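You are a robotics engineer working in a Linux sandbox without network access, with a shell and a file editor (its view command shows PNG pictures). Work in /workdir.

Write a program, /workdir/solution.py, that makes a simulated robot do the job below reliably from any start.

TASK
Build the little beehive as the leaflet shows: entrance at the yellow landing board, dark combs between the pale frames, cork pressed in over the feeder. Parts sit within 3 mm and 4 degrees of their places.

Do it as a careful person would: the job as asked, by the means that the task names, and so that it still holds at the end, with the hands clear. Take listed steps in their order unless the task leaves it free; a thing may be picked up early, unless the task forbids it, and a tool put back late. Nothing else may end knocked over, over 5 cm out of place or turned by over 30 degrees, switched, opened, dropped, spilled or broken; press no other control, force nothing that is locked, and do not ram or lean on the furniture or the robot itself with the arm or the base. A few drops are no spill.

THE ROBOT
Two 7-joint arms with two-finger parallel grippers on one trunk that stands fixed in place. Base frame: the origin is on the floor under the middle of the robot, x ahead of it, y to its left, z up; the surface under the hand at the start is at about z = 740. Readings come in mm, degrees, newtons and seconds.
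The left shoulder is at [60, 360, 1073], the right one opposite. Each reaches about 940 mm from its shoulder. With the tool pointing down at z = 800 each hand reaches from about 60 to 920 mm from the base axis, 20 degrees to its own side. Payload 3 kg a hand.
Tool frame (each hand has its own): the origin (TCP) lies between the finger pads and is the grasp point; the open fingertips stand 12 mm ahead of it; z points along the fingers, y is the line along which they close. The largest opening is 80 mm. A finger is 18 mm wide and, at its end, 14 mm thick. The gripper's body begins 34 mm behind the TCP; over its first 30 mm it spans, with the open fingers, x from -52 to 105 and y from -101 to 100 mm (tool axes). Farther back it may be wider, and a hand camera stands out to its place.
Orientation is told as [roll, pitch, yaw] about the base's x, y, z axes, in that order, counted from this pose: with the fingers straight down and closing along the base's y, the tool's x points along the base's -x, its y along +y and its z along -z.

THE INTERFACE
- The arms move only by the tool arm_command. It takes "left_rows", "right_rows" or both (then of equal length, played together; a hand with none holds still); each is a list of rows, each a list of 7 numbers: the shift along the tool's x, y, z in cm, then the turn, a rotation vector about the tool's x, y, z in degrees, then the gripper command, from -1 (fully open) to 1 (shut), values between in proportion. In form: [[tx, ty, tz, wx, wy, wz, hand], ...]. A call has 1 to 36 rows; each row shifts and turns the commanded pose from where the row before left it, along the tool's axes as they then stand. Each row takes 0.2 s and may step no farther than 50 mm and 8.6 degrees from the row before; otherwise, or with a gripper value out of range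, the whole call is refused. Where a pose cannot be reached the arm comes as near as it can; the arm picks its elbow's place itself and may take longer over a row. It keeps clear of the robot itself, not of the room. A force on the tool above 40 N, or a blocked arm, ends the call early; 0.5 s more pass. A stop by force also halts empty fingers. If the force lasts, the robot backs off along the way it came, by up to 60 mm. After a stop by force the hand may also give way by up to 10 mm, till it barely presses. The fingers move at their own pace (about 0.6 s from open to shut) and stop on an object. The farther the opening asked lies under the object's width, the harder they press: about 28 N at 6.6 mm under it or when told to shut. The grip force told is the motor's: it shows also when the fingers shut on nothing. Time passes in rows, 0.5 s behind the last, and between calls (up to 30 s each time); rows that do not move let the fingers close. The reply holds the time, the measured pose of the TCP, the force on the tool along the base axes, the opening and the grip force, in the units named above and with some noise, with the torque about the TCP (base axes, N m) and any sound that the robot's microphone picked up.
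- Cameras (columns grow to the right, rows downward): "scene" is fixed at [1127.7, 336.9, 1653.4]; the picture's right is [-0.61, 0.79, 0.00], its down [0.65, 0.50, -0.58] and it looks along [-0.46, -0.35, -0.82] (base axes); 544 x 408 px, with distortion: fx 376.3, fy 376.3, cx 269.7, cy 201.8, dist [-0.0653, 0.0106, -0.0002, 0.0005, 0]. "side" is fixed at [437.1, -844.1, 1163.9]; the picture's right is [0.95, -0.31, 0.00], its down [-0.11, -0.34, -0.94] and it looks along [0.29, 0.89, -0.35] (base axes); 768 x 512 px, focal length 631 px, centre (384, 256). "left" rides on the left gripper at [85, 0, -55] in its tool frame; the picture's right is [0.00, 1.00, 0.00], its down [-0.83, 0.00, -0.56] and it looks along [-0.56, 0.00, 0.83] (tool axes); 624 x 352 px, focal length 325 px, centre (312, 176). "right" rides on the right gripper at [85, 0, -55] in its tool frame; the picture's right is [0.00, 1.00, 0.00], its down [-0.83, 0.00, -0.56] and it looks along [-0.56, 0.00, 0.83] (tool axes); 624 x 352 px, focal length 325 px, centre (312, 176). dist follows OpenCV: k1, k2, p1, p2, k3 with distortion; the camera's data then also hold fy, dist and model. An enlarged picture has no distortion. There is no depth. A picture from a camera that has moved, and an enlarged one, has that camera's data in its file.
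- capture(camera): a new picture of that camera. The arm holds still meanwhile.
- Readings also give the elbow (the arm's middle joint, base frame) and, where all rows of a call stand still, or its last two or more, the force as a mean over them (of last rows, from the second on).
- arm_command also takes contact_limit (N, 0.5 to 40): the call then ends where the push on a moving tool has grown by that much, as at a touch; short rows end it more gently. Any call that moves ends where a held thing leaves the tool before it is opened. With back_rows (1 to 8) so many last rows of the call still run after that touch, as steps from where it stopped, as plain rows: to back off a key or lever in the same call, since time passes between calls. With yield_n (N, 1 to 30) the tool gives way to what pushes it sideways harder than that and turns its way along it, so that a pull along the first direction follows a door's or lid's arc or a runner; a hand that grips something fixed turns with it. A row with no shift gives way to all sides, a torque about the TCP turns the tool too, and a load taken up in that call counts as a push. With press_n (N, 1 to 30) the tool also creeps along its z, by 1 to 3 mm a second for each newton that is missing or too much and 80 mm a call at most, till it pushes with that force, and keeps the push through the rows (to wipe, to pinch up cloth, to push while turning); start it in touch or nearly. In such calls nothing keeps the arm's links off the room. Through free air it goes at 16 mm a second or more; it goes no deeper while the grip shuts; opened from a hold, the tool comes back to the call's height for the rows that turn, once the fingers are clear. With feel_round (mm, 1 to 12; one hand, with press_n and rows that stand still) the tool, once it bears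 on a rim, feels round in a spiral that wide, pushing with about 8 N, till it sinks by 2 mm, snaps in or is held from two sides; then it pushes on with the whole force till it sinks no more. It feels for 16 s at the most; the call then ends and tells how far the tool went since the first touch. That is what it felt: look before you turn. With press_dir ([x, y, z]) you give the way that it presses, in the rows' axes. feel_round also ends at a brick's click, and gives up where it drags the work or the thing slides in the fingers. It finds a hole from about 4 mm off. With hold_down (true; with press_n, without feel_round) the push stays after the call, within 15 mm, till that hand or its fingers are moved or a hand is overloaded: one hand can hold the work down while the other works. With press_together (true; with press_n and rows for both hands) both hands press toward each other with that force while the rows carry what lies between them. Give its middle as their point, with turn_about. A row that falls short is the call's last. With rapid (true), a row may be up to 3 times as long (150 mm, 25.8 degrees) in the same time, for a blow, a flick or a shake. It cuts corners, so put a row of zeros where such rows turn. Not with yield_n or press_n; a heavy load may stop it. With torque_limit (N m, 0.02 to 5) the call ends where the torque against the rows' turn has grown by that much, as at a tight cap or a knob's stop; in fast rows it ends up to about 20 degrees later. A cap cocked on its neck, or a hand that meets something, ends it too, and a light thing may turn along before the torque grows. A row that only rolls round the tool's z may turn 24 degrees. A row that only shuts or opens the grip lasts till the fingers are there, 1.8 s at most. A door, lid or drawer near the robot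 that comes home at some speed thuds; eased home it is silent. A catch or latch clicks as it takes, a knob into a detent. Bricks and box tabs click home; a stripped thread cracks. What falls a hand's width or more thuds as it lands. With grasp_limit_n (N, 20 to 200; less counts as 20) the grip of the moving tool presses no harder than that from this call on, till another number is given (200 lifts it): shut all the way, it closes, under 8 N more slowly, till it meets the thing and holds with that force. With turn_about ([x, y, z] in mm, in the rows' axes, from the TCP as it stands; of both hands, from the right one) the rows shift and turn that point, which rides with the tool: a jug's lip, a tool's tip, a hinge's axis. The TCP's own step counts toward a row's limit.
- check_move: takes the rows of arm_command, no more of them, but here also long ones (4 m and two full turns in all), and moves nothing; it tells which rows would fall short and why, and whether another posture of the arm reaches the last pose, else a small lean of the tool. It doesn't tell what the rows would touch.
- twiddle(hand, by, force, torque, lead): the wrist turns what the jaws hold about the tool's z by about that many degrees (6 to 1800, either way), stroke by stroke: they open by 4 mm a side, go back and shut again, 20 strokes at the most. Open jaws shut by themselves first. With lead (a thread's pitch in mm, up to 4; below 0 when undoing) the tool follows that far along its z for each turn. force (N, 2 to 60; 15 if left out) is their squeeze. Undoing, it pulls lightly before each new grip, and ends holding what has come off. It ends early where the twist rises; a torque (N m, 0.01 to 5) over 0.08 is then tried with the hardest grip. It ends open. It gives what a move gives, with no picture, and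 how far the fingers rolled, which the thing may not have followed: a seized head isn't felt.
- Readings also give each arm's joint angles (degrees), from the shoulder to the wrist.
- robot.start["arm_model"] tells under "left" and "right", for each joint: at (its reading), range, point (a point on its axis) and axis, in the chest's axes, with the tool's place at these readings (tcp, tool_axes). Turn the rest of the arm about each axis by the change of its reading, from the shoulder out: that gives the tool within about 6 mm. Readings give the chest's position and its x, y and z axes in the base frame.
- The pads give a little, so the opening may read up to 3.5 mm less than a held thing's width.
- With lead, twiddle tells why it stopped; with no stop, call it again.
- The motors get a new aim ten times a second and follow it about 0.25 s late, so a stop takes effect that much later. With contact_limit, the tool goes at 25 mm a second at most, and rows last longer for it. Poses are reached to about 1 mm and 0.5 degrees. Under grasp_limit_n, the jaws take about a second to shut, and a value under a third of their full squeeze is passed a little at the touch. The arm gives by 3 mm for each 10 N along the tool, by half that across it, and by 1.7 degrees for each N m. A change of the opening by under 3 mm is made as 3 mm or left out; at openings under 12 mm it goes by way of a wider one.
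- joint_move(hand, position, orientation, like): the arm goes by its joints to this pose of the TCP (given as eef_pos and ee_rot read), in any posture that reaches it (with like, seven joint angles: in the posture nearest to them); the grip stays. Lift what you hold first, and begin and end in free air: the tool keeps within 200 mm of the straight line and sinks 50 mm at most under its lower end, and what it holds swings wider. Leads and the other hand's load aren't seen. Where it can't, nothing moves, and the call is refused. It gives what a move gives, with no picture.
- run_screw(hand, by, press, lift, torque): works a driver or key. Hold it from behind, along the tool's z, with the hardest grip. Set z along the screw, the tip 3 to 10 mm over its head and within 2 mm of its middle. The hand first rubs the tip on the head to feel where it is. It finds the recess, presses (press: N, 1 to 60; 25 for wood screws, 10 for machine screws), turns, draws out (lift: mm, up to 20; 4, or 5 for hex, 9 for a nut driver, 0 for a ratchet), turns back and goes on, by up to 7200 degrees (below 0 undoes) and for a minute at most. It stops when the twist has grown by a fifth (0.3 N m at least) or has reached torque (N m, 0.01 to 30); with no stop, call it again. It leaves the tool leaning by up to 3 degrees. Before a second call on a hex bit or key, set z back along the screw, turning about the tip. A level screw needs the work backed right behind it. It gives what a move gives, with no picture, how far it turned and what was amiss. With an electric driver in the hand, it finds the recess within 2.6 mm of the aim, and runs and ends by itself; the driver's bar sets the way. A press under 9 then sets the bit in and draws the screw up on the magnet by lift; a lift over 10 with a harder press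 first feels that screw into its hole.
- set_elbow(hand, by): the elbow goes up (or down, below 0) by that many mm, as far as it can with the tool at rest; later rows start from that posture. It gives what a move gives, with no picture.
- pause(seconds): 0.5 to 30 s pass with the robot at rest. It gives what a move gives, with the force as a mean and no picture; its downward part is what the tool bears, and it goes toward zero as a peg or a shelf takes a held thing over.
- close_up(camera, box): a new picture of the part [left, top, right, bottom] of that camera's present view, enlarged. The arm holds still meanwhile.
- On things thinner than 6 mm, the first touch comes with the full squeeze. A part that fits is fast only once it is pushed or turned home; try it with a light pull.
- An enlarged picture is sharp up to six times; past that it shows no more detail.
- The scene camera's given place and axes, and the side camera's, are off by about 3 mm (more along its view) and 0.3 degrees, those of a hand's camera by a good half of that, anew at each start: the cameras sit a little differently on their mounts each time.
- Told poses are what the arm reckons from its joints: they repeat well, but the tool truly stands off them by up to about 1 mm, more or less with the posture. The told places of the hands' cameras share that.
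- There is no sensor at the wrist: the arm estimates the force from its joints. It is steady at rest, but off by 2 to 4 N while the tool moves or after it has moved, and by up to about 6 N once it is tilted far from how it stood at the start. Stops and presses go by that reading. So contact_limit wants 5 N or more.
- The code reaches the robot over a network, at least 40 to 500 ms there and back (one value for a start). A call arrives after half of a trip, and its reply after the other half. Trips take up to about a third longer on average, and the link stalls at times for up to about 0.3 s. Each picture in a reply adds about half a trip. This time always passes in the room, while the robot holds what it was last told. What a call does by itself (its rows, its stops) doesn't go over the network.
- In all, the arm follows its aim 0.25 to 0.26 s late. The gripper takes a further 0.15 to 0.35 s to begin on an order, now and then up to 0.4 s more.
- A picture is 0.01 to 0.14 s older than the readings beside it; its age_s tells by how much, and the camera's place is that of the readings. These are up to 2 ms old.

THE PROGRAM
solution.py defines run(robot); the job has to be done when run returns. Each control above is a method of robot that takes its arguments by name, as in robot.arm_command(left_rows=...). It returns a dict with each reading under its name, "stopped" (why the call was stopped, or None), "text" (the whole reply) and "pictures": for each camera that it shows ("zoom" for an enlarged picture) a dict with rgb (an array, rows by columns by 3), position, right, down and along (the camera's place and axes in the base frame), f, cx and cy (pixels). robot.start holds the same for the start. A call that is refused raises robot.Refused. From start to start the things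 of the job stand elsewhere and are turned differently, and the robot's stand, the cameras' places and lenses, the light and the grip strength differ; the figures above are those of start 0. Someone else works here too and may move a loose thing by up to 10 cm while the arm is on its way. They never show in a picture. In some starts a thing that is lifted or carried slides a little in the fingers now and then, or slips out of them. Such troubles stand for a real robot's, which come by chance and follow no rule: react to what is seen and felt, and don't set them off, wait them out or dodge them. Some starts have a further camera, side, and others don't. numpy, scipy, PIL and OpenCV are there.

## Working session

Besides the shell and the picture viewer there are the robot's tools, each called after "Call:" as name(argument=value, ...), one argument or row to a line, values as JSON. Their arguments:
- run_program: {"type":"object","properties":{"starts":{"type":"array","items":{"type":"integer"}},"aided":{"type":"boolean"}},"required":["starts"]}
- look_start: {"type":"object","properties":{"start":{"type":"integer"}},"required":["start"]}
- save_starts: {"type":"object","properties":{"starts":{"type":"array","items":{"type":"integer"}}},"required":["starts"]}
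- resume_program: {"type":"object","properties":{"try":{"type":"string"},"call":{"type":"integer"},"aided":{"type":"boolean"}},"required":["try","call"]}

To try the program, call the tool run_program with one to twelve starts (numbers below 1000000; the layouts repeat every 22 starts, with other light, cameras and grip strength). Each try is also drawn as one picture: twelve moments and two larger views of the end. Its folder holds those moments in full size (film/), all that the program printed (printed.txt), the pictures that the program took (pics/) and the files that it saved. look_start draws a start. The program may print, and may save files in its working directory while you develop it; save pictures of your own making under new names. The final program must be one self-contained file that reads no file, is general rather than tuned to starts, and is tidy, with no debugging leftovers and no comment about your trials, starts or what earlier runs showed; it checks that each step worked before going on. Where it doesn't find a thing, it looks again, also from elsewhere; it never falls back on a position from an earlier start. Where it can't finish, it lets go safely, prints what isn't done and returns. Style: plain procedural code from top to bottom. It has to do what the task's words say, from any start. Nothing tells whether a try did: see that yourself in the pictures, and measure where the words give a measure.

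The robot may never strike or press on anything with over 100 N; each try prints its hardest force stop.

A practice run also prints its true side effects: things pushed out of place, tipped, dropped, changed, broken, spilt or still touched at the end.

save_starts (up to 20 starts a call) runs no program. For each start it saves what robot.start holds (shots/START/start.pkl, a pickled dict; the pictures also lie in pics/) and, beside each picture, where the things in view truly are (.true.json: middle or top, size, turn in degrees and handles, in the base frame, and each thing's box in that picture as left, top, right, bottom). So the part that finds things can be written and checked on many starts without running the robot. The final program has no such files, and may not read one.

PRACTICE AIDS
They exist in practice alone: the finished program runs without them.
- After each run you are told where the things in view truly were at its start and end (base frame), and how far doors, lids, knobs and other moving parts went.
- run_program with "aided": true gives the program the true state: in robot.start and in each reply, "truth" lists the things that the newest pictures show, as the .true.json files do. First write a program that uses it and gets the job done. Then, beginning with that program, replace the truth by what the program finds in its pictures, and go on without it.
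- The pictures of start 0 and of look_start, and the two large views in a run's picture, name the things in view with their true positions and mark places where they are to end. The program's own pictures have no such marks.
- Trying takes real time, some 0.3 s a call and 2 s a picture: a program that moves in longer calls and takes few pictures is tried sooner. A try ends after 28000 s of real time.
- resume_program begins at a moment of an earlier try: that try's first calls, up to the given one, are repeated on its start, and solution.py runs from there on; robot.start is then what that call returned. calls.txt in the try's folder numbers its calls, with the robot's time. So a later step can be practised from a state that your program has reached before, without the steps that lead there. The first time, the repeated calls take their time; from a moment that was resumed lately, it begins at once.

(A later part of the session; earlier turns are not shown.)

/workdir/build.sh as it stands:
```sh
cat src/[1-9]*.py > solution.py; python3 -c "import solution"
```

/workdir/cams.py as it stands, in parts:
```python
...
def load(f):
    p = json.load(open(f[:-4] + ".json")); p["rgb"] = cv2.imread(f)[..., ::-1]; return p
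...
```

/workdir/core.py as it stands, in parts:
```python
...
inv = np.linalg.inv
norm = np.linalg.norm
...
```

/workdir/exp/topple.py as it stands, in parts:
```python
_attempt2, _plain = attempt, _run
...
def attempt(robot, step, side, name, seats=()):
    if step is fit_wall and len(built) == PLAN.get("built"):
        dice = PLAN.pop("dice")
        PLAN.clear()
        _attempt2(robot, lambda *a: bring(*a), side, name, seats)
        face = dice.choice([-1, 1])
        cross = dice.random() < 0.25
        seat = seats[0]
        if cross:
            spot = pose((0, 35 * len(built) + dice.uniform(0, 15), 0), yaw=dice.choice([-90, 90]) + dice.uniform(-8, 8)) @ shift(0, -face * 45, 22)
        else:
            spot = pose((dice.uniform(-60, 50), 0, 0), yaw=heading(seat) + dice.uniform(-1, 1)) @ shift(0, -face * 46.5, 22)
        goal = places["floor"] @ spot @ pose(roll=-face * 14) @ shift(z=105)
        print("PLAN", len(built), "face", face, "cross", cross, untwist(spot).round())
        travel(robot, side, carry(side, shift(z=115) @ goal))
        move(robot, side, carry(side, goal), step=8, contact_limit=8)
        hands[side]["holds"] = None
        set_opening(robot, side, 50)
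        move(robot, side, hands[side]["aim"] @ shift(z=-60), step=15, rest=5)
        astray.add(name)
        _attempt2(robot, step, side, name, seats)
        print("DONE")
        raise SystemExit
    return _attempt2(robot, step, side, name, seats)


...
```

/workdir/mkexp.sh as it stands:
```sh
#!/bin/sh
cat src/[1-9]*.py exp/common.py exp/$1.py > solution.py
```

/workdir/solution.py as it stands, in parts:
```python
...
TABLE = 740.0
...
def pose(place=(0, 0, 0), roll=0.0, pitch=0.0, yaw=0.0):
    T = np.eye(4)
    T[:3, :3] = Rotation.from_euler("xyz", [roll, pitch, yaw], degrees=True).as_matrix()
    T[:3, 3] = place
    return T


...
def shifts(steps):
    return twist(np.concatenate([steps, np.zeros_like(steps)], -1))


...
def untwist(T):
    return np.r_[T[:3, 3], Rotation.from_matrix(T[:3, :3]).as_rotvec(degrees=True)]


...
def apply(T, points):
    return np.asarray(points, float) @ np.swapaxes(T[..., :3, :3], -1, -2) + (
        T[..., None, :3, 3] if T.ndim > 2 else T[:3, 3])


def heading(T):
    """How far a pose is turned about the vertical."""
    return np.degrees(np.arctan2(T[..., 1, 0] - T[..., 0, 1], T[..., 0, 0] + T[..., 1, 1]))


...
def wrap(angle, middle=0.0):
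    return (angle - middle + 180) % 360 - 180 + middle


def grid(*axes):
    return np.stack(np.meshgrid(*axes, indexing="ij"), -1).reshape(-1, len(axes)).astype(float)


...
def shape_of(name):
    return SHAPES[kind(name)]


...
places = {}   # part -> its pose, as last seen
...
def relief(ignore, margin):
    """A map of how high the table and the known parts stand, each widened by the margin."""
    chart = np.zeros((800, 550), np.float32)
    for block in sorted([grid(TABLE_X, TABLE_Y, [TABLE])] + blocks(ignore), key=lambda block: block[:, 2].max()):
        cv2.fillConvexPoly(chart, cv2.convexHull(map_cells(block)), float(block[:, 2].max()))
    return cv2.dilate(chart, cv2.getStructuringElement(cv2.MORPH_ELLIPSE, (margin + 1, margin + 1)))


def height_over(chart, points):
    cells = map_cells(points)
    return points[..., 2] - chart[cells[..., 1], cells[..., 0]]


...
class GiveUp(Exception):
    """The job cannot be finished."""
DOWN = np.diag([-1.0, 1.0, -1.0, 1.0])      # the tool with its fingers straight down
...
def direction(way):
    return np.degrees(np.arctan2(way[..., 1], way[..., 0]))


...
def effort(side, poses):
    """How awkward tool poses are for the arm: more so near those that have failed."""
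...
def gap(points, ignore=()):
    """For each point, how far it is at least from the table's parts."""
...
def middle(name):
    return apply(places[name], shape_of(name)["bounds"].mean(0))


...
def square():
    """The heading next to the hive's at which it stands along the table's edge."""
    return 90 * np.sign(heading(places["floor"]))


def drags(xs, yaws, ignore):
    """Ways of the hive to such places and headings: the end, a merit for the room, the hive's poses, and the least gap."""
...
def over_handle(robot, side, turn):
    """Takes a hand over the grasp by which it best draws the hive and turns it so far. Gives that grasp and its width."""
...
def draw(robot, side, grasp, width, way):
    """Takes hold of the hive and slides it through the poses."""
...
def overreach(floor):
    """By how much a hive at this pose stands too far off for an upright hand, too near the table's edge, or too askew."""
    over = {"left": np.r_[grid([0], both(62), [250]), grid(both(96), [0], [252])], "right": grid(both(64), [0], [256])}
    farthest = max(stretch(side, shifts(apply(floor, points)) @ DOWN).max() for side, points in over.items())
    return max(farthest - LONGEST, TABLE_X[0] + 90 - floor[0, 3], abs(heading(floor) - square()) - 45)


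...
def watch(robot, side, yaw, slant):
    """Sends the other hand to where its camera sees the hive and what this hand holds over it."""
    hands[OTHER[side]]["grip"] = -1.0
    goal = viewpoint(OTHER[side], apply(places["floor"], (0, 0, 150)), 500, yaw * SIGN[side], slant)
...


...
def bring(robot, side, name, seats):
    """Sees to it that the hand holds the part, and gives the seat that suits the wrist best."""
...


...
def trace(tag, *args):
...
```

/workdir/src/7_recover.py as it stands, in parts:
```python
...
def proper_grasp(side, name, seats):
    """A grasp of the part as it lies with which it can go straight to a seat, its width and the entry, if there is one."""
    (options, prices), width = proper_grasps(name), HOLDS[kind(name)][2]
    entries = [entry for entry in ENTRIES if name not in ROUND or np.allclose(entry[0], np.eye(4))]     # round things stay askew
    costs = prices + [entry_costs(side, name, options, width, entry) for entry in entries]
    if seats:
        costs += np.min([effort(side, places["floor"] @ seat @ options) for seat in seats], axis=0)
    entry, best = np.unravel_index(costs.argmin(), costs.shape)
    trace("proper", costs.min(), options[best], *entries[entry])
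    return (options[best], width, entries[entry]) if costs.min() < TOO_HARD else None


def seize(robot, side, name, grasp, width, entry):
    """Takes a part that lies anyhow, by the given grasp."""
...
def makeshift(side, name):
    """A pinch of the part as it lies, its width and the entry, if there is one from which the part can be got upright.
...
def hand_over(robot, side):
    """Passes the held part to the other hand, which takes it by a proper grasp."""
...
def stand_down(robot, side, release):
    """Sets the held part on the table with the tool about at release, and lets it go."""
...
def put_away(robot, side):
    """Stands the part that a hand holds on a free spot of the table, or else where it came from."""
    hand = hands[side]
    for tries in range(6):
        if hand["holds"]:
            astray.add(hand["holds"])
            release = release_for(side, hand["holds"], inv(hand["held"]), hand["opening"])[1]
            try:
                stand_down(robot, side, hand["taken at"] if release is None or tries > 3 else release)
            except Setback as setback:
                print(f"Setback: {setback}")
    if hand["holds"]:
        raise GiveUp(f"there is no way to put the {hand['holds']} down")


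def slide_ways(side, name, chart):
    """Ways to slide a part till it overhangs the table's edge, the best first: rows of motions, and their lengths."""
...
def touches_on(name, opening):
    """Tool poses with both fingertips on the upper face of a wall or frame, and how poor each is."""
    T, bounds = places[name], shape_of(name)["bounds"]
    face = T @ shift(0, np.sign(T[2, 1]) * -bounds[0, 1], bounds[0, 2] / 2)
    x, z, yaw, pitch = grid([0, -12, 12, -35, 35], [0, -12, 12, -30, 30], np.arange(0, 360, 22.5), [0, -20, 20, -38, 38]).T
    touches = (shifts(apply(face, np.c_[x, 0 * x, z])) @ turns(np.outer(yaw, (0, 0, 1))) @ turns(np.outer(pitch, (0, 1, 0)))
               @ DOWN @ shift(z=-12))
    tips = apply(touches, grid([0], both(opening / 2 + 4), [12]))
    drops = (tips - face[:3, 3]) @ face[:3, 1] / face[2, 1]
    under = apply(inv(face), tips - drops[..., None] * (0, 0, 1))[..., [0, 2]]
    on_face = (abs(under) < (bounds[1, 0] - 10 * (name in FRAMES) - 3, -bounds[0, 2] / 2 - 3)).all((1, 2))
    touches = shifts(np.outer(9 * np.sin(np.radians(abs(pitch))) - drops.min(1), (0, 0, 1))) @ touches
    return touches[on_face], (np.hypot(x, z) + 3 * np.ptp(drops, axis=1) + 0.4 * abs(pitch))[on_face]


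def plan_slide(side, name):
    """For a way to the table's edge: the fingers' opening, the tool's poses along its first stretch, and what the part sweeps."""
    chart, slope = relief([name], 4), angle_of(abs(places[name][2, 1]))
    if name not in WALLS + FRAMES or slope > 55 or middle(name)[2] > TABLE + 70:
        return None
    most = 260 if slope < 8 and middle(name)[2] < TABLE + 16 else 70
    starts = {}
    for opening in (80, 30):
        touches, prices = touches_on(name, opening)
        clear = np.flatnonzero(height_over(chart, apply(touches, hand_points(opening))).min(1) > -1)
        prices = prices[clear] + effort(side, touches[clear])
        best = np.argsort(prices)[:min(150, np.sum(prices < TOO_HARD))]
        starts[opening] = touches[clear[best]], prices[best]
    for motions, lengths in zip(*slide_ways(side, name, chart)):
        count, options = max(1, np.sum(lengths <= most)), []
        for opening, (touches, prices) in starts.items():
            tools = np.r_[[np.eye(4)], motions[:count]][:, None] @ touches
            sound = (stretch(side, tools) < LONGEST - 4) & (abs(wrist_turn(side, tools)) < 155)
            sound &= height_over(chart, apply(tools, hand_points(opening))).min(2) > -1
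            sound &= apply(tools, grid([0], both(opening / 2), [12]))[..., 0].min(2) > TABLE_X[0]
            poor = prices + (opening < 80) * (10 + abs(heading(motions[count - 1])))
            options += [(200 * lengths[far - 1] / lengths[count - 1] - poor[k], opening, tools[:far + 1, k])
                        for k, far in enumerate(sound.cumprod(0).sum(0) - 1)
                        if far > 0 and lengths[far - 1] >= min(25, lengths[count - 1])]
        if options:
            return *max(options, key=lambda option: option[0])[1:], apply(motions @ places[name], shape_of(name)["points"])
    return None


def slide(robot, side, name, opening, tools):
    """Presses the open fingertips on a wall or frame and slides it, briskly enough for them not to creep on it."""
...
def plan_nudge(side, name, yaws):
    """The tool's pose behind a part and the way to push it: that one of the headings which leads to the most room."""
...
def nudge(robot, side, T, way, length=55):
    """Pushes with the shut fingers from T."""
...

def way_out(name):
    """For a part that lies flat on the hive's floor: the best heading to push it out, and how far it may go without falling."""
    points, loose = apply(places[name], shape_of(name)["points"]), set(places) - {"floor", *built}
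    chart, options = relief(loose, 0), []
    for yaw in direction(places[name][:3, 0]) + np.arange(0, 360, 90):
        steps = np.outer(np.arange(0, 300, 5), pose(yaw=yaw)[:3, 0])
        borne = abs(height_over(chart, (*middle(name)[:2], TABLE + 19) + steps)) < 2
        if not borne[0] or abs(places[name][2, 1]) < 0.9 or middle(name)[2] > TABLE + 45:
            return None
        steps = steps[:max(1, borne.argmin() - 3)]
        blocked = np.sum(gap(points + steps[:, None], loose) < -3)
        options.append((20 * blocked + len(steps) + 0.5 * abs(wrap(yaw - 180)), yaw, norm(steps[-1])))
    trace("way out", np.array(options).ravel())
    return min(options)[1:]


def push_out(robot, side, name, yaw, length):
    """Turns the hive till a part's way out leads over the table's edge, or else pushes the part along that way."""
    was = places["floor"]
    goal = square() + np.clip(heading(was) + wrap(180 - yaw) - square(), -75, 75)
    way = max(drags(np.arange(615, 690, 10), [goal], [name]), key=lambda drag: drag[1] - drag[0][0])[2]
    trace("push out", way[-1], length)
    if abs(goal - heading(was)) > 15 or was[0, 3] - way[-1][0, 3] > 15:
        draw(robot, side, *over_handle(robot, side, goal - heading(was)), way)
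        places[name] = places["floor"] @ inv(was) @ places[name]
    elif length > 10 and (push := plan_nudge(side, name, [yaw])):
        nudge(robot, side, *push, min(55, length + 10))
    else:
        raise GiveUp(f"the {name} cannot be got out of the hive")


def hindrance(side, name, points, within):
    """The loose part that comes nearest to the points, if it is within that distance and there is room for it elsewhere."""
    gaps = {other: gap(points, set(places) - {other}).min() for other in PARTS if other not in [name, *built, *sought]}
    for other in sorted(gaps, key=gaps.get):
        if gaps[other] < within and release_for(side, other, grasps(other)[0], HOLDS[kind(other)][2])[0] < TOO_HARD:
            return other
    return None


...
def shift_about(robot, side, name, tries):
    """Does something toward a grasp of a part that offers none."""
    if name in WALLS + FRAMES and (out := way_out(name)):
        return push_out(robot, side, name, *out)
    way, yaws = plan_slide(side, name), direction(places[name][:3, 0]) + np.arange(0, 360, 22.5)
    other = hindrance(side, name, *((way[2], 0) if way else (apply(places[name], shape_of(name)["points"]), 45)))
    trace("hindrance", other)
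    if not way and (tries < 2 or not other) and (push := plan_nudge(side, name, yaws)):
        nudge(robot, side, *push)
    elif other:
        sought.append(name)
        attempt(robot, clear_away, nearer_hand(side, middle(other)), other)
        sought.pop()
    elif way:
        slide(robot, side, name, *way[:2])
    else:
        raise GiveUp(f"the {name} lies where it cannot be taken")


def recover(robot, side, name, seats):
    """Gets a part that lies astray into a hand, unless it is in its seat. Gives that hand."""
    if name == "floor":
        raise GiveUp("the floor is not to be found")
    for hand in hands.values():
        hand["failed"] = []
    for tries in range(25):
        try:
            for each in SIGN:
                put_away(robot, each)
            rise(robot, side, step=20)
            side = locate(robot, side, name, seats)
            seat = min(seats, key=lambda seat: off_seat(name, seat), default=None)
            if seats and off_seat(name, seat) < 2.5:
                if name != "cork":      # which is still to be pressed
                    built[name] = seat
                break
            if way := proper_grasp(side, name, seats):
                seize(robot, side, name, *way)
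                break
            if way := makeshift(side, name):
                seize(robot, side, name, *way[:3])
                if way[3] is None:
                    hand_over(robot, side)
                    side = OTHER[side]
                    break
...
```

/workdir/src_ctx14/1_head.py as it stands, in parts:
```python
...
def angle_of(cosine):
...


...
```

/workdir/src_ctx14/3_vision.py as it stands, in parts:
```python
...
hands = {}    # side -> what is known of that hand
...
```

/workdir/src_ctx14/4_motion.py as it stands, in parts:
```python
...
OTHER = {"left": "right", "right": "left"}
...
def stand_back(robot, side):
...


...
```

```bash
cd /workdir && cp -r src src_ctx15 && python3 - <<'E'
import re
p='src/7_recover.py'
s=open(p).read()

s=s.replace('''    x, z, yaw, pitch = grid([0, -12, 12, -35, 35], [0, -12, 12, -30, 30], np.arange(0, 360, 22.5), [0, -20, 20, -38, 38]).T
''','''    yaws = direction(T[:3, 0]) + np.arange(0, 360, 22.5)
    x, z, yaw, pitch = grid([0, -12, 12, -35, 35, -60, 60], [0, -12, 12, -30, 30], yaws, [0, -20, 20, -38, 38]).T
''')

s=s.replace('''def plan_slide(side, name):
    """For a way to the table's edge: the fingers' opening, the tool's poses along its first stretch, and what the part sweeps."""
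''','''def plan_slide(side, name, ways=()):
    """The fingers' opening, the tool's poses along the first stretch of a way, and what the part sweeps on all of it.

    Unless ways are given, it is one to the table's edge.
    """
''')
s=s.replace('''    for motions, lengths in zip(*slide_ways(side, name, chart)):
''','''    for motions, lengths in ways or zip(*slide_ways(side, name, chart)):
''')

a=s.index('def way_out(name):'); b=s.index('def hindrance(')
s=s[:a]+'''def way_out(name):
    """For a part that lies flat on the hive's floor: the best heading to slide it out, and how far it may go without falling."""
    core = middle(name) + 0.9 * (apply(places[name], shape_of(name)["points"]) - middle(name))
    loose = set(places) - {"floor", *built}
    chart, options = relief(loose, 0), []
    for yaw in grid([heading(places["floor"]), direction(places[name][:3, 0])], np.arange(0, 360, 90)).sum(1):
        steps = np.outer(np.arange(0, 300, 5), pose(yaw=yaw)[:3, 0])
        borne = abs(height_over(chart, (*middle(name)[:2], TABLE + 19) + steps)) < 2
        if not borne[0] or abs(places[name][2, 1]) < 0.9 or middle(name)[2] > TABLE + 45:
            return None
        steps = steps[:max(1, borne.argmin() - 3)]
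        blocked = np.sum(gap(core + steps[:, None] + (0, 0, 3), loose) < -1)
        options.append((5 * blocked + len(steps) + 0.5 * abs(wrap(yaw - 180)), yaw, norm(steps[-1])))
    trace("way out", np.array(options).ravel())
    return min(options)[1:]


def slide_out(robot, side, name, yaw, length):
    """Turns the hive till a part's way out leads over the table's edge, or else moves the part along that way."""
    was, lengths = places["floor"], np.arange(5, length + 1, 5)
    goal = square() + np.clip(heading(was) + wrap(180 - yaw) - square(), -75, 75)
    drag = max(drags(np.arange(615, 690, 10), [goal], [name]), key=lambda drag: drag[1] - drag[0][0])[2]
    trace("slide out", drag[-1], length)
    if abs(goal - heading(was)) > 15 or was[0, 3] - drag[-1][0, 3] > 15:
        draw(robot, side, *over_handle(robot, side, goal - heading(was)), drag)
        places[name] = places["floor"] @ inv(was) @ places[name]
    elif length > 10 and (way := plan_slide(side, name, [(shifts(np.outer(lengths, pose(yaw=yaw)[:3, 0])), lengths)])):
        slide(robot, side, name, *way[:2])
    elif length > 10 and (push := plan_nudge(side, name, [yaw])):
        nudge(robot, side, *push, min(55, length + 10))
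    else:
        raise GiveUp(f"the {name} cannot be got out of the hive")


'''+s[b:]
s=s.replace("return push_out(robot, side, name, *out)","return slide_out(robot, side, name, *out)")

s=s.replace('''    if seats:
        costs += np.min([effort(side, places["floor"] @ seat @ options) for seat in seats], axis=0)
''','''    if seats:
        hive = pose((665, 10, TABLE), yaw=square()) if overreach(places["floor"]) > 0 else places["floor"]     # once drawn back
        costs += np.min([effort(side, hive @ seat @ options) for seat in seats], axis=0)
''')
open(p,'w').write(s)
p='exp/topple.py'
s=open(p).read()
s=s.replace("        _attempt2(robot, lambda *a: bring(*a), side, name, seats)\n","        watch(robot, side, 25, 60)\n        _attempt2(robot, lambda *a: bring(*a), side, name, seats)\n")
s=s.replace("pose(roll=-face * 14)","pose(roll=-face * 11)")
open(p,'w').write(s)
E
sh build.sh && cat > tin2.py <<'E'
import pickle, sys, time, numpy as np, solution as S
from solution import *
np.set_printoptions(suppress=True, precision=1, linewidth=160)
for run, calls in (("076_start1073", (105, 118, 131)), ("074_start1063", None)):
    sn = pickle.load(open(f"runs/{run}/snaps.pkl", "rb"))
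    for c in calls or [c for tag, c in sn if tag == "locate"][:1]:
        name, T, merit, snap = sn[("locate", c)]
        for k in ("places", "built", "waited", "hands", "astray"):
            getattr(S, k).clear(); getattr(S, k).update(snap[k])
        t = time.time()
        yaw, length = way_out(name)
        lengths = np.arange(5, length + 1, 5)
        way = plan_slide("left", name, [(shifts(np.outer(lengths, pose(yaw=yaw)[:3, 0])), lengths)])
        print(run, c, yaw, length, None if not way else (way[0], untwist(inv(places["floor"]) @ way[1][0] @ DOWN), untwist(inv(places["floor"]) @ way[1][-1] @ DOWN)), time.time() - t)
E
python3 tin2.py
```

```text
#0 way out [190.1 -99.8  95.  352.1  -9.8  55.   74.9  80.2 120.  778.9 170.2  40.   73.5  83.  120.  722.5 173.   40.  482.5 263.  100.  583.5 353.   55. ]
076_start1073 105 82.95927870802022 120.0 None 0.6985061168670654
#0 way out [ 188.  -164.    95.   325.   -74.    55.   107.    16.   120.   826.   106.    40.   105.6   18.8  120.   679.6  108.8   40.   465.4  198.8  100.   381.4  288.8   55. ]
076_start1073 118 18.80922742924383 119.99999999999999 None 0.6095197200775146
#0 way out [222.  -15.9  95.  320.   74.1  55.   33.  164.1 120.  801.  254.1  40.   31.6 166.8 120.  767.4 256.8  40.  508.4 346.8  95.  548.6 436.8  55. ]
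076_start1073 131 166.79323655229211 120.00000000000001 None 0.6130578517913818
#0 way out [  69.  -100.   140.  1248.   -10.    60.    67.    80.    80.   123.   170.    60.    69.3  -99.4  140.  1268.3   -9.4   60.    66.7   80.6   80.   122.7  170.6   60. ]
074_start1063 75 80.64111040266665 80.0 (30, array([10.8,  0.7, 45.6,  0. ,  0. , 90.6]), array([-49.2,   0. ,  45.6,   0. ,   0. ,  90.6])) 0.6914148330688477
```

```bash
cd /workdir && python3 - <<'E'
p='src/7_recover.py'
s=open(p).read()
s=s.replace("[0, -12, 12, -30, 30], yaws,","[0, -4, 4, -8, 8, -14, 14, -30, 30], yaws,")
s=s.replace('''    chart, slope = relief([name], 4), angle_of(abs(places[name][2, 1]))''','''    chart, slope = relief([name], 2 if ways else 4), angle_of(abs(places[name][2, 1]))''')
open(p,'w').write(s)
E
sh build.sh; python3 tin2.py | grep -v "way out"
```

```text
076_start1073 105 82.95927870802022 120.0 (80, array([ 27.5,   9.6,  41.2,   0. ,   0. , -87.2]), array([-42.4,   6.2,  41.2,   0. ,   0. , -87.2])) 0.8611228466033936
076_start1073 118 18.80922742924383 119.99999999999999 None 0.7431974411010742
076_start1073 131 166.79323655229211 120.00000000000001 (80, array([  4.5,   8.4,  40.8,   0. ,  -0. , -87.3]), array([-50.4,   5.8,  40.8,   0. ,  -0. , -87.3])) 0.9175629615783691
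074_start1063 75 80.64111040266665 80.0 (30, array([10.9, -3.3, 45.2,  0. ,  0. , 90.6]), array([-54.1,  -4. ,  45.2,   0. ,   0. ,  90.6])) 1.1374030113220215
```

```bash
cd /workdir && python3 - <<'E'
p='src/7_recover.py'
s=open(p).read()
old=s[s.index("    if abs(goal - heading(was)) > 15 or was[0, 3] - drag[-1][0, 3] > 15:"):s.index("def hindrance(")]
new='''    if abs(goal - heading(was)) > 15 or was[0, 3] - drag[-1][0, 3] > 15:
        draw(robot, side, *over_handle(robot, side, goal - heading(was)), drag)
        places[name] = places["floor"] @ inv(was) @ places[name]
        return
    for each in (side, OTHER[side]) if length > 10 else ():
        if way := plan_slide(each, name, [(shifts(np.outer(lengths, pose(yaw=yaw)[:3, 0])), lengths)]):
            stand_back(robot, OTHER[each])
            return slide(robot, each, name, *way[:2])
    if length <= 10 or not (push := plan_nudge(side, name, [yaw])):
        raise GiveUp(f"the {name} cannot be got out of the hive")
    nudge(robot, side, *push, min(55, length + 10))


'''
s=s.replace(old,new)
old=s[s.index("            if way := proper_grasp(side, name, seats):"):s.index("        except Setback as setback:\n            print(f\"Setback: {setback}\")\n    else:\n        raise GiveUp(f\"the {name} could not be got back\")")]
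new='''            side, way = way_to_take(side, name, seats)
            if not way:
                shift_about(robot, side, name, tries)
                continue
            stand_back(robot, OTHER[side])
            seize(robot, side, name, *way[:3])
            if len(way) == 3:
                break
            if way[3] is None:
                hand_over(robot, side)
                side = OTHER[side]
                break
            stand_down(robot, side, way[3])
'''
s=s.replace(old,new)
s=s.replace('''def recover(robot, side, name, seats):''','''def way_to_take(side, name, seats):
    """The hand that is to take a part as it lies, and its proper grasp or else its makeshift, if there is one."""
    between = abs(middle(name)[1]) < 150 and hands[OTHER[side]]["calibrated"]
    for each in (side, OTHER[side]) if between else (side,):
        if way := proper_grasp(each, name, seats) or makeshift(each, name):
            return each, way
    return side, None


def recover(robot, side, name, seats):''')
open(p,'w').write(s)
E
sed -n '/^def way_to_take/,/^def attempt/p' src/7_recover.py; sh mkexp.sh topple; python3 -c "import solution"
```

```text
def way_to_take(side, name, seats):
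    """The hand that is to take a part as it lies, and its proper grasp or else its makeshift, if there is one."""
    between = abs(middle(name)[1]) < 150 and hands[OTHER[side]]["calibrated"]
    for each in (side, OTHER[side]) if between else (side,):
        if way := proper_grasp(each, name, seats) or makeshift(each, name):
            return each, way
    return side, None


def recover(robot, side, name, seats):
    """Gets a part that lies astray into a hand, unless it is in its seat. Gives that hand."""
    if name == "floor":
        raise GiveUp("the floor is not to be found")
    for hand in hands.values():
        hand["failed"] = []
    for tries in range(25):
        try:
            for each in SIGN:
                put_away(robot, each)
            rise(robot, side, step=20)
            side = locate(robot, side, name, seats)
            seat = min(seats, key=lambda seat: off_seat(name, seat), default=None)
            if seats and off_seat(name, seat) < 2.5:
                if name != "cork":      # which is still to be pressed
                    built[name] = seat
                break
            side, way = way_to_take(side, name, seats)
            if not way:
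                shift_about(robot, side, name, tries)
                continue
            stand_back(robot, OTHER[side])
            seize(robot, side, name, *way[:3])
            if len(way) == 3:
                break
            if way[3] is None:
                hand_over(robot, side)
                side = OTHER[side]
                break
            stand_down(robot, side, way[3])
        except Setback as setback:
            print(f"Setback: {setback}")
    else:
        raise GiveUp(f"the {name} could not be got back")
    astray.discard(name)
    straighten(robot, side)
    return side


def attempt(robot, step, side, name, seats=()):
```

Call:
run_program(
  starts=[1072,1073,1074,1075,1076,1077,1078,1079],
  aided=true,
)

```text
start 1072: the program ran to its end; ended at 2091 s after 474 calls; force stops 5, the hardest at 43 N; side effects: none; picture: runs/078_start1072/film.png
truly, at the start (base frame, mm): hive floor middle [859.0, -12.0, 802.0], turned -80.0 degrees; long wall middle [773.0, 308.0, 802.0], turned 94.0 degrees; long wall middle [825.0, 311.0, 802.0], turned 94.0 degrees; entrance wall middle [673.0, 301.0, 802.0], turned -86.0 degrees; vent wall middle [725.0, 305.0, 802.0], turned -86.0 degrees; foundation frame middle [630.0, -403.0, 794.0], turned -5.0 degrees; comb frame middle [643.0, -254.0, 794.0], turned -5.0 degrees; comb frame middle [648.0, -204.0, 794.0], turned -5.0 degrees; foundation frame middle [634.0, -354.0, 794.0], turned -5.0 degrees; frame feeder middle [639.0, -304.0, 794.0], turned -5.0 degrees; inner cover middle [652.0, -11.0, 757.0], turned -87.0 degrees; hive roof middle [820.0, -290.0, 780.0], turned -90.0 degrees; cork middle [575.0, 202.0, 752.0], turned -68.0 degrees; slotted stand middle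 [751.0, 306.0, 754.0], turned -86.0 degrees; slotted stand middle [639.0, -304.0, 754.0], turned -5.0 degrees
truly, at the end (base frame, mm): hive floor middle [583.0, -86.0, 799.0], turned -163.0 degrees; long wall middle [570.0, -88.0, 764.0], turned -166.0 degrees; long wall middle [825.0, 311.0, 802.0], turned 94.0 degrees; entrance wall middle [673.0, 301.0, 802.0], turned -86.0 degrees; vent wall middle [725.0, 305.0, 802.0], turned -86.0 degrees; foundation frame middle [630.0, -403.0, 794.0], turned -5.0 degrees; comb frame middle [643.0, -254.0, 794.0], turned -5.0 degrees; comb frame middle [648.0, -204.0, 794.0], turned -5.0 degrees; foundation frame middle [634.0, -354.0, 794.0], turned -5.0 degrees; frame feeder middle [639.0, -304.0, 794.0], turned -5.0 degrees; inner cover middle [761.0, 559.0, 757.0], turned -90.0 degrees; hive roof middle [820.0, -290.0, 780.0], turned -90.0 degrees; cork middle [575.0, 202.0, 752.0], turned -68.0 degrees
2, entrance wall, vent wall, feeder, comb 1, comb 2, pale frame 1, pale frame 2, cover, cork, roof

start 1073: the program ran to its end; ended at 1671 s after 416 calls; force stops 8, the hardest at 40 N; side effects: none; picture: runs/078_start1073/film.png
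truly, at the start (base frame, mm): hive floor middle [875.0, 1.0, 802.0], turned -78.0 degrees; long wall middle [773.0, 293.0, 802.0], turned 78.0 degrees; long wall middle [824.0, 282.0, 802.0], turned 78.0 degrees; entrance wall middle [675.0, 315.0, 802.0], turned -102.0 degrees; vent wall middle [726.0, 304.0, 802.0], turned -102.0 degrees; foundation frame middle [628.0, -394.0, 794.0], turned -1.0 degrees; comb frame middle [632.0, -244.0, 794.0], turned -1.0 degrees; comb frame middle [633.0, -194.0, 794.0], turned -1.0 degrees; foundation frame middle [629.0, -344.0, 794.0], turned -1.0 degrees; frame feeder middle [630.0, -294.0, 794.0], turned -1.0 degrees; inner cover middle [646.0, -12.0, 757.0], turned -79.0 degrees; hive roof middle [823.0, -331.0, 780.0], turned -90.0 degrees; cork middle [656.0, 182.0, 752.0], turned -98.0 degrees; slotted stand middle [630.0, -294.0, 754.0], turned -1.0 degrees; slotted stand middle [751.0, 298.0, 754.0], turned -102.0 degrees
truly, at the end (base frame, mm): hive floor middle [680.0, -9.0, 802.0], turned 80.0 degrees; long wall middle [746.0, -1.0, 812.0], turned 80.0 degrees; long wall middle [824.0, 282.0, 802.0], turned 78.0 degrees; entrance wall middle [675.0, 315.0, 802.0], turned -102.0 degrees; vent wall middle [726.0, 304.0, 802.0], turned -102.0 degrees; foundation frame middle [628.0, -394.0, 794.0], turned -1.0 degrees; comb frame middle [632.0, -244.0, 794.0], turned -1.0 degrees; comb frame middle [633.0, -194.0, 794.0], turned -1.0 degrees; foundation frame middle [629.0, -344.0, 794.0], turned -1.0 degrees; frame feeder middle [630.0, -294.0, 794.0], turned -1.0 degrees; inner cover middle [761.0, 560.0, 757.0], turned -90.0 degrees; hive roof middle [823.0, -331.0, 780.0], turned -90.0 degrees; cork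 middle [656.0, 182.0, 752.0], turned -98.0 degrees; slotted stand middle [751.0, 298.0, 754.0], turned -102.0 degrees; slotted stand middle [630.0, -294.0, 754.0], turned -1.0 degrees; leaflet middle [1120.0, -21.0, 873.0], turned -86.0 degrees
5 each [0.87 0.89 0.83 0.96] [683.8  10.2 739.9  -0.    0.   80.3]
#416 seat long wall 2 0.60
DONE

start 1074: the program ran to its end; ended at 631 s after 175 calls; force stops 0; side effects: none; picture: runs/078_start1074/film.png
truly, at the start (base frame, mm): hive floor middle [857.0, 0.0, 802.0], turned -89.0 degrees; long wall middle [767.0, 312.0, 802.0], turned 88.0 degrees; long wall middle [819.0, 310.0, 802.0], turned 88.0 degrees; entrance wall middle [667.0, 315.0, 802.0], turned -92.0 degrees; vent wall middle [719.0, 313.0, 802.0], turned -92.0 degrees; foundation frame middle [639.0, -375.0, 794.0], turned 2.0 degrees; comb frame middle [634.0, -225.0, 794.0], turned 2.0 degrees; comb frame middle [632.0, -175.0, 794.0], turned 2.0 degrees; foundation frame middle [637.0, -325.0, 794.0], turned 2.0 degrees; frame feeder middle [635.0, -275.0, 794.0], turned 2.0 degrees; inner cover middle [664.0, 2.0, 757.0], turned -78.0 degrees; hive roof middle [812.0, -306.0, 780.0], turned -90.0 degrees; cork middle [593.0, 236.0, 752.0], turned -62.0 degrees; slotted stand middle [635.0, -275.0, 754.0], turned 2.0 degrees; slotted stand middle [745.0, 312.0, 754.0], turned -92.0 degrees
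truly, at the end (base frame, mm): hive floor middle [668.0, 28.0, 802.0], turned -100.0 degrees; long wall middle [603.0, 20.0, 812.0], turned -100.0 degrees; long wall middle [819.0, 310.0, 802.0], turned 88.0 degrees; entrance wall middle [667.0, 315.0, 802.0], turned -92.0 degrees; vent wall middle [719.0, 313.0, 802.0], turned -92.0 degrees; foundation frame middle [639.0, -375.0, 794.0], turned 2.0 degrees; comb frame middle [634.0, -225.0, 794.0], turned 2.0 degrees; comb frame middle [632.0, -175.0, 794.0], turned 2.0 degrees; foundation frame middle [637.0, -325.0, 794.0], turned 2.0 degrees; frame feeder middle [635.0, -275.0, 794.0], turned 2.0 degrees; inner cover middle [760.0, 561.0, 757.0], turned -90.0 degrees; hive roof middle [812.0, -306.0, 780.0], turned -90.0 degrees; cork middle [593.0, 236.0, 752.0], turned -62.0 degrees; slotted stand middle [635.0, -275.0, 754.0], turned 2.0 degrees; slotted stand middle [745.0, 312.0, 754.0], turned -92.0 degrees
5 each [0.93 1.   0.87 0.87] [665.6   9.4 740.   -0.    0.  -99.5]
#175 seat long wall 2 0.93
DONE

start 1075: the program ran to its end; ended at 640 s after 142 calls; force stops 0; side effects: hive side is still touched; picture: runs/078_start1075/film.png
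truly, at the start (base frame, mm): hive floor middle [868.0, 5.0, 802.0], turned -74.0 degrees; long wall middle [715.0, 311.0, 802.0], turned 76.0 degrees; long wall middle [765.0, 298.0, 802.0], turned 76.0 degrees; entrance wall middle [617.0, 335.0, 802.0], turned -104.0 degrees; vent wall middle [668.0, 323.0, 802.0], turned -104.0 degrees; foundation frame middle [616.0, -410.0, 794.0], turned -3.0 degrees; comb frame middle [625.0, -260.0, 794.0], turned -3.0 degrees; comb frame middle [628.0, -210.0, 794.0], turned -3.0 degrees; foundation frame middle [619.0, -360.0, 794.0], turned -3.0 degrees; frame feeder middle [622.0, -310.0, 794.0], turned -3.0 degrees; inner cover middle [646.0, -2.0, 757.0], turned -83.0 degrees; hive roof middle [828.0, -317.0, 780.0], turned -93.0 degrees; cork middle [601.0, 195.0, 752.0], turned -118.0 degrees; slotted stand middle [622.0, -310.0, 754.0], turned -3.0 degrees; slotted stand middle [693.0, 316.0, 754.0], turned -104.0 degrees
truly, at the end (base frame, mm): hive floor middle [672.0, 27.0, 802.0], turned -99.0 degrees; long wall middle [470.0, 549.0, 1097.0], turned 0.0 degrees; long wall middle [765.0, 298.0, 802.0], turned 76.0 degrees; entrance wall middle [617.0, 335.0, 802.0], turned -104.0 degrees; vent wall middle [668.0, 322.0, 802.0], turned -104.0 degrees; foundation frame middle [616.0, -410.0, 794.0], turned -3.0 degrees; comb frame middle [625.0, -260.0, 794.0], turned -3.0 degrees; comb frame middle [628.0, -210.0, 794.0], turned -3.0 degrees; foundation frame middle [619.0, -360.0, 794.0], turned -3.0 degrees; frame feeder middle [622.0, -310.0, 794.0], turned -3.0 degrees; inner cover middle [761.0, 581.0, 757.0], turned -90.0 degrees; hive roof middle [828.0, -317.0, 780.0], turned -93.0 degrees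; cork middle [601.0, 195.0, 752.0], turned -118.0 degrees
2, entrance wall, vent wall, feeder, comb 1, comb 2, pale frame 1, pale frame 2, cover, cork, roof

start 1076: the program ran to its end; ended at 612 s after 179 calls; force stops 0; side effects: none; picture: runs/078_start1076/film.png
truly, at the start (base frame, mm): hive floor middle [863.0, -11.0, 802.0], turned -91.0 degrees; long wall middle [811.0, 290.0, 802.0], turned 95.0 degrees; long wall middle [863.0, 295.0, 802.0], turned 95.0 degrees; entrance wall middle [711.0, 282.0, 802.0], turned -85.0 degrees; vent wall middle [763.0, 286.0, 802.0], turned -85.0 degrees; foundation frame middle [626.0, -378.0, 794.0], turned 0.0 degrees; comb frame middle [627.0, -228.0, 794.0], turned 0.0 degrees; comb frame middle [627.0, -178.0, 794.0], turned 0.0 degrees; foundation frame middle [626.0, -328.0, 794.0], turned 0.0 degrees; frame feeder middle [626.0, -278.0, 794.0], turned 0.0 degrees; inner cover middle [654.0, 12.0, 757.0], turned -82.0 degrees; hive roof middle [807.0, -283.0, 780.0], turned -91.0 degrees; cork middle [627.0, 175.0, 752.0], turned -109.0 degrees; slotted stand middle [789.0, 288.0, 754.0], turned -85.0 degrees; slotted stand middle [626.0, -278.0, 754.0], turned 0.0 degrees
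truly, at the end (base frame, mm): hive floor middle [688.0, 17.0, 802.0], turned -100.0 degrees; long wall middle [624.0, 9.0, 812.0], turned -100.0 degrees; long wall middle [863.0, 295.0, 802.0], turned 95.0 degrees; entrance wall middle [711.0, 282.0, 802.0], turned -85.0 degrees; vent wall middle [763.0, 286.0, 802.0], turned -85.0 degrees; foundation frame middle [626.0, -378.0, 794.0], turned 0.0 degrees; comb frame middle [627.0, -228.0, 794.0], turned 0.0 degrees; comb frame middle [627.0, -178.0, 794.0], turned 0.0 degrees; foundation frame middle [626.0, -328.0, 794.0], turned 0.0 degrees; frame feeder middle [626.0, -278.0, 794.0], turned 0.0 degrees; inner cover middle [760.0, 541.0, 757.0], turned -91.0 degrees; hive roof middle [807.0, -283.0, 780.0], turned -91.0 degrees; cork middle [627.0, 175.0, 752.0], turned -109.0 degrees; slotted stand middle [626.0, -278.0, 754.0], turned 0.0 degrees; slotted stand middle [789.0, 288.0, 754.0], turned -85.0 degrees
4 each [0.93 1.   0.94 0.85] [684.5  -2.3 739.9   0.   -0.  -99.6]
#179 seat long wall 2 0.43
DONE

start 1077: the program ran to its end; ended at 612 s after 151 calls; force stops 0; side effects: none; picture: runs/078_start1077/film.png
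truly, at the start (base frame, mm): hive floor middle [881.0, 12.0, 802.0], turned -97.0 degrees; long wall middle [804.0, 336.0, 802.0], turned 90.0 degrees; long wall middle [856.0, 336.0, 802.0], turned 90.0 degrees; entrance wall middle [703.0, 336.0, 802.0], turned -90.0 degrees; vent wall middle [755.0, 336.0, 802.0], turned -90.0 degrees; foundation frame middle [622.0, -364.0, 794.0], turned 1.0 degrees; comb frame middle [619.0, -214.0, 794.0], turned 1.0 degrees; comb frame middle [618.0, -164.0, 794.0], turned 1.0 degrees; foundation frame middle [621.0, -314.0, 794.0], turned 1.0 degrees; frame feeder middle [620.0, -264.0, 794.0], turned 1.0 degrees; inner cover middle [693.0, -6.0, 757.0], turned -88.0 degrees; hive roof middle [860.0, -308.0, 780.0], turned -87.0 degrees; cork middle [572.0, 147.0, 752.0], turned -96.0 degrees; slotted stand middle [620.0, -264.0, 754.0], turned 1.0 degrees; slotted stand middle [781.0, 336.0, 754.0], turned -90.0 degrees
truly, at the end (base frame, mm): hive floor middle [536.0, -3.0, 802.0], turned -90.0 degrees; long wall middle [535.0, -19.0, 768.0], turned -90.0 degrees; long wall middle [856.0, 336.0, 802.0], turned 90.0 degrees; entrance wall middle [703.0, 336.0, 802.0], turned -90.0 degrees; vent wall middle [755.0, 336.0, 802.0], turned -90.0 degrees; foundation frame middle [622.0, -364.0, 794.0], turned 1.0 degrees; comb frame middle [619.0, -214.0, 794.0], turned 1.0 degrees; comb frame middle [618.0, -164.0, 794.0], turned 1.0 degrees; foundation frame middle [621.0, -314.0, 794.0], turned 1.0 degrees; frame feeder middle [620.0, -264.0, 794.0], turned 1.0 degrees; inner cover middle [760.0, 559.0, 757.0], turned 0.0 degrees; hive roof middle [860.0, -308.0, 780.0], turned -87.0 degrees; cork middle [572.0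, 147.0, 752.0], turned -96.0 degrees
2, entrance wall, vent wall, feeder, comb 1, comb 2, pale frame 1, pale frame 2, cover, cork, roof

start 1078: the program ran to its end; ended at 1455 s after 334 calls; force stops 0; side effects: hive floor on the floor; hive side on the floor; hive side on the floor; picture: runs/078_start1078/film.png
truly, at the start (base frame, mm): hive floor middle [846.0, 10.0, 802.0], turned -96.0 degrees; long wall middle [729.0, 327.0, 802.0], turned 115.0 degrees; long wall middle [777.0, 349.0, 802.0], turned 115.0 degrees; entrance wall middle [638.0, 285.0, 802.0], turned -65.0 degrees; vent wall middle [685.0, 307.0, 802.0], turned -65.0 degrees; foundation frame middle [616.0, -391.0, 794.0], turned -5.0 degrees; comb frame middle [628.0, -241.0, 794.0], turned -5.0 degrees; comb frame middle [632.0, -191.0, 794.0], turned -5.0 degrees; foundation frame middle [620.0, -341.0, 794.0], turned -5.0 degrees; frame feeder middle [624.0, -291.0, 794.0], turned -5.0 degrees; inner cover middle [644.0, 11.0, 757.0], turned -82.0 degrees; hive roof middle [828.0, -302.0, 780.0], turned -90.0 degrees; cork middle [705.0, 164.0, 752.0], turned -85.0 degrees; slotted stand middle [624.0, -291.0, 754.0], turned -5.0 degrees; slotted stand middle [709.0, 318.0, 754.0], turned -65.0 degrees
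truly, at the end (base frame, mm): hive floor middle [422.0, -34.0, 106.0], turned 2.0 degrees; long wall middle [496.0, 31.0, 100.0], turned 2.0 degrees; long wall middle [694.0, -22.0, 8.0], turned 111.0 degrees; entrance wall middle [638.0, 285.0, 802.0], turned -65.0 degrees; vent wall middle [686.0, 307.0, 802.0], turned -65.0 degrees; foundation frame middle [616.0, -391.0, 794.0], turned -5.0 degrees; comb frame middle [628.0, -241.0, 794.0], turned -5.0 degrees; comb frame middle [632.0, -191.0, 794.0], turned -5.0 degrees; foundation frame middle [620.0, -341.0, 794.0], turned -5.0 degrees; frame feeder middle [624.0, -291.0, 794.0], turned -5.0 degrees; inner cover middle [761.0, 581.0, 757.0], turned 0.0 degrees; hive roof middle [828.0, -302.0, 780.0], turned -90.0 degrees; cork middle [705.0, 164.0, 752.0], turned -85.0 degrees
1, entrance wall, vent wall, feeder, comb 1, comb 2, pale frame 1, pale frame 2, cover, cork, roof

start 1079: the program ran to its end; ended at 710 s after 196 calls; force stops 2, the hardest at 40 N; side effects: none; picture: runs/078_start1079/film.png
truly, at the start (base frame, mm): hive floor middle [854.0, 30.0, 802.0], turned -106.0 degrees; long wall middle [796.0, 333.0, 802.0], turned 114.0 degrees; long wall middle [844.0, 353.0, 802.0], turned 114.0 degrees; entrance wall middle [704.0, 292.0, 802.0], turned -66.0 degrees; vent wall middle [752.0, 313.0, 802.0], turned -66.0 degrees; foundation frame middle [628.0, -435.0, 794.0], turned -4.0 degrees; comb frame middle [639.0, -285.0, 794.0], turned -4.0 degrees; comb frame middle [642.0, -236.0, 794.0], turned -4.0 degrees; foundation frame middle [632.0, -385.0, 794.0], turned -4.0 degrees; frame feeder middle [635.0, -335.0, 794.0], turned -4.0 degrees;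 inner cover middle [635.0, -11.0, 757.0], turned -94.0 degrees; hive roof middle [856.0, -269.0, 780.0], turned -93.0 degrees; cork middle [627.0, 196.0, 752.0], turned -92.0 degrees; slotted stand middle [635.0, -335.0, 754.0], turned -4.0 degrees; slotted stand middle [776.0, 324.0, 754.0], turned -66.0 degrees
truly, at the end (base frame, mm): hive floor middle [627.0, 20.0, 802.0], turned -95.0 degrees; long wall middle [562.0, 7.0, 812.0], turned -95.0 degrees; long wall middle [844.0, 353.0, 802.0], turned 114.0 degrees; entrance wall middle [704.0, 292.0, 802.0], turned -66.0 degrees; vent wall middle [752.0, 313.0, 802.0], turned -66.0 degrees; foundation frame middle [628.0, -435.0, 794.0], turned -4.0 degrees; comb frame middle [639.0, -285.0, 794.0], turned -4.0 degrees; comb frame middle [642.0, -236.0, 794.0], turned -4.0 degrees; foundation frame middle [632.0, -385.0, 794.0], turned -4.0 degrees; frame feeder middle [635.0, -335.0, 794.0], turned -4.0 degrees; inner cover middle [680.0, 579.0, 757.0], turned -90.0 degrees; hive roof middle [856.0, -269.0, 780.0], turned -93.0 degrees; cork middle [627.0, 196.0, 752.0], turned -92.0 degrees; slotted stand middle [635.0, -335.0, 754.0], turned -4.0 degrees
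2 each [0.92 0.88 0.83 0.87] [624.5   1.9 739.9   0.    0.  -95.1]
#196 seat long wall 1 1.01
DONE
```

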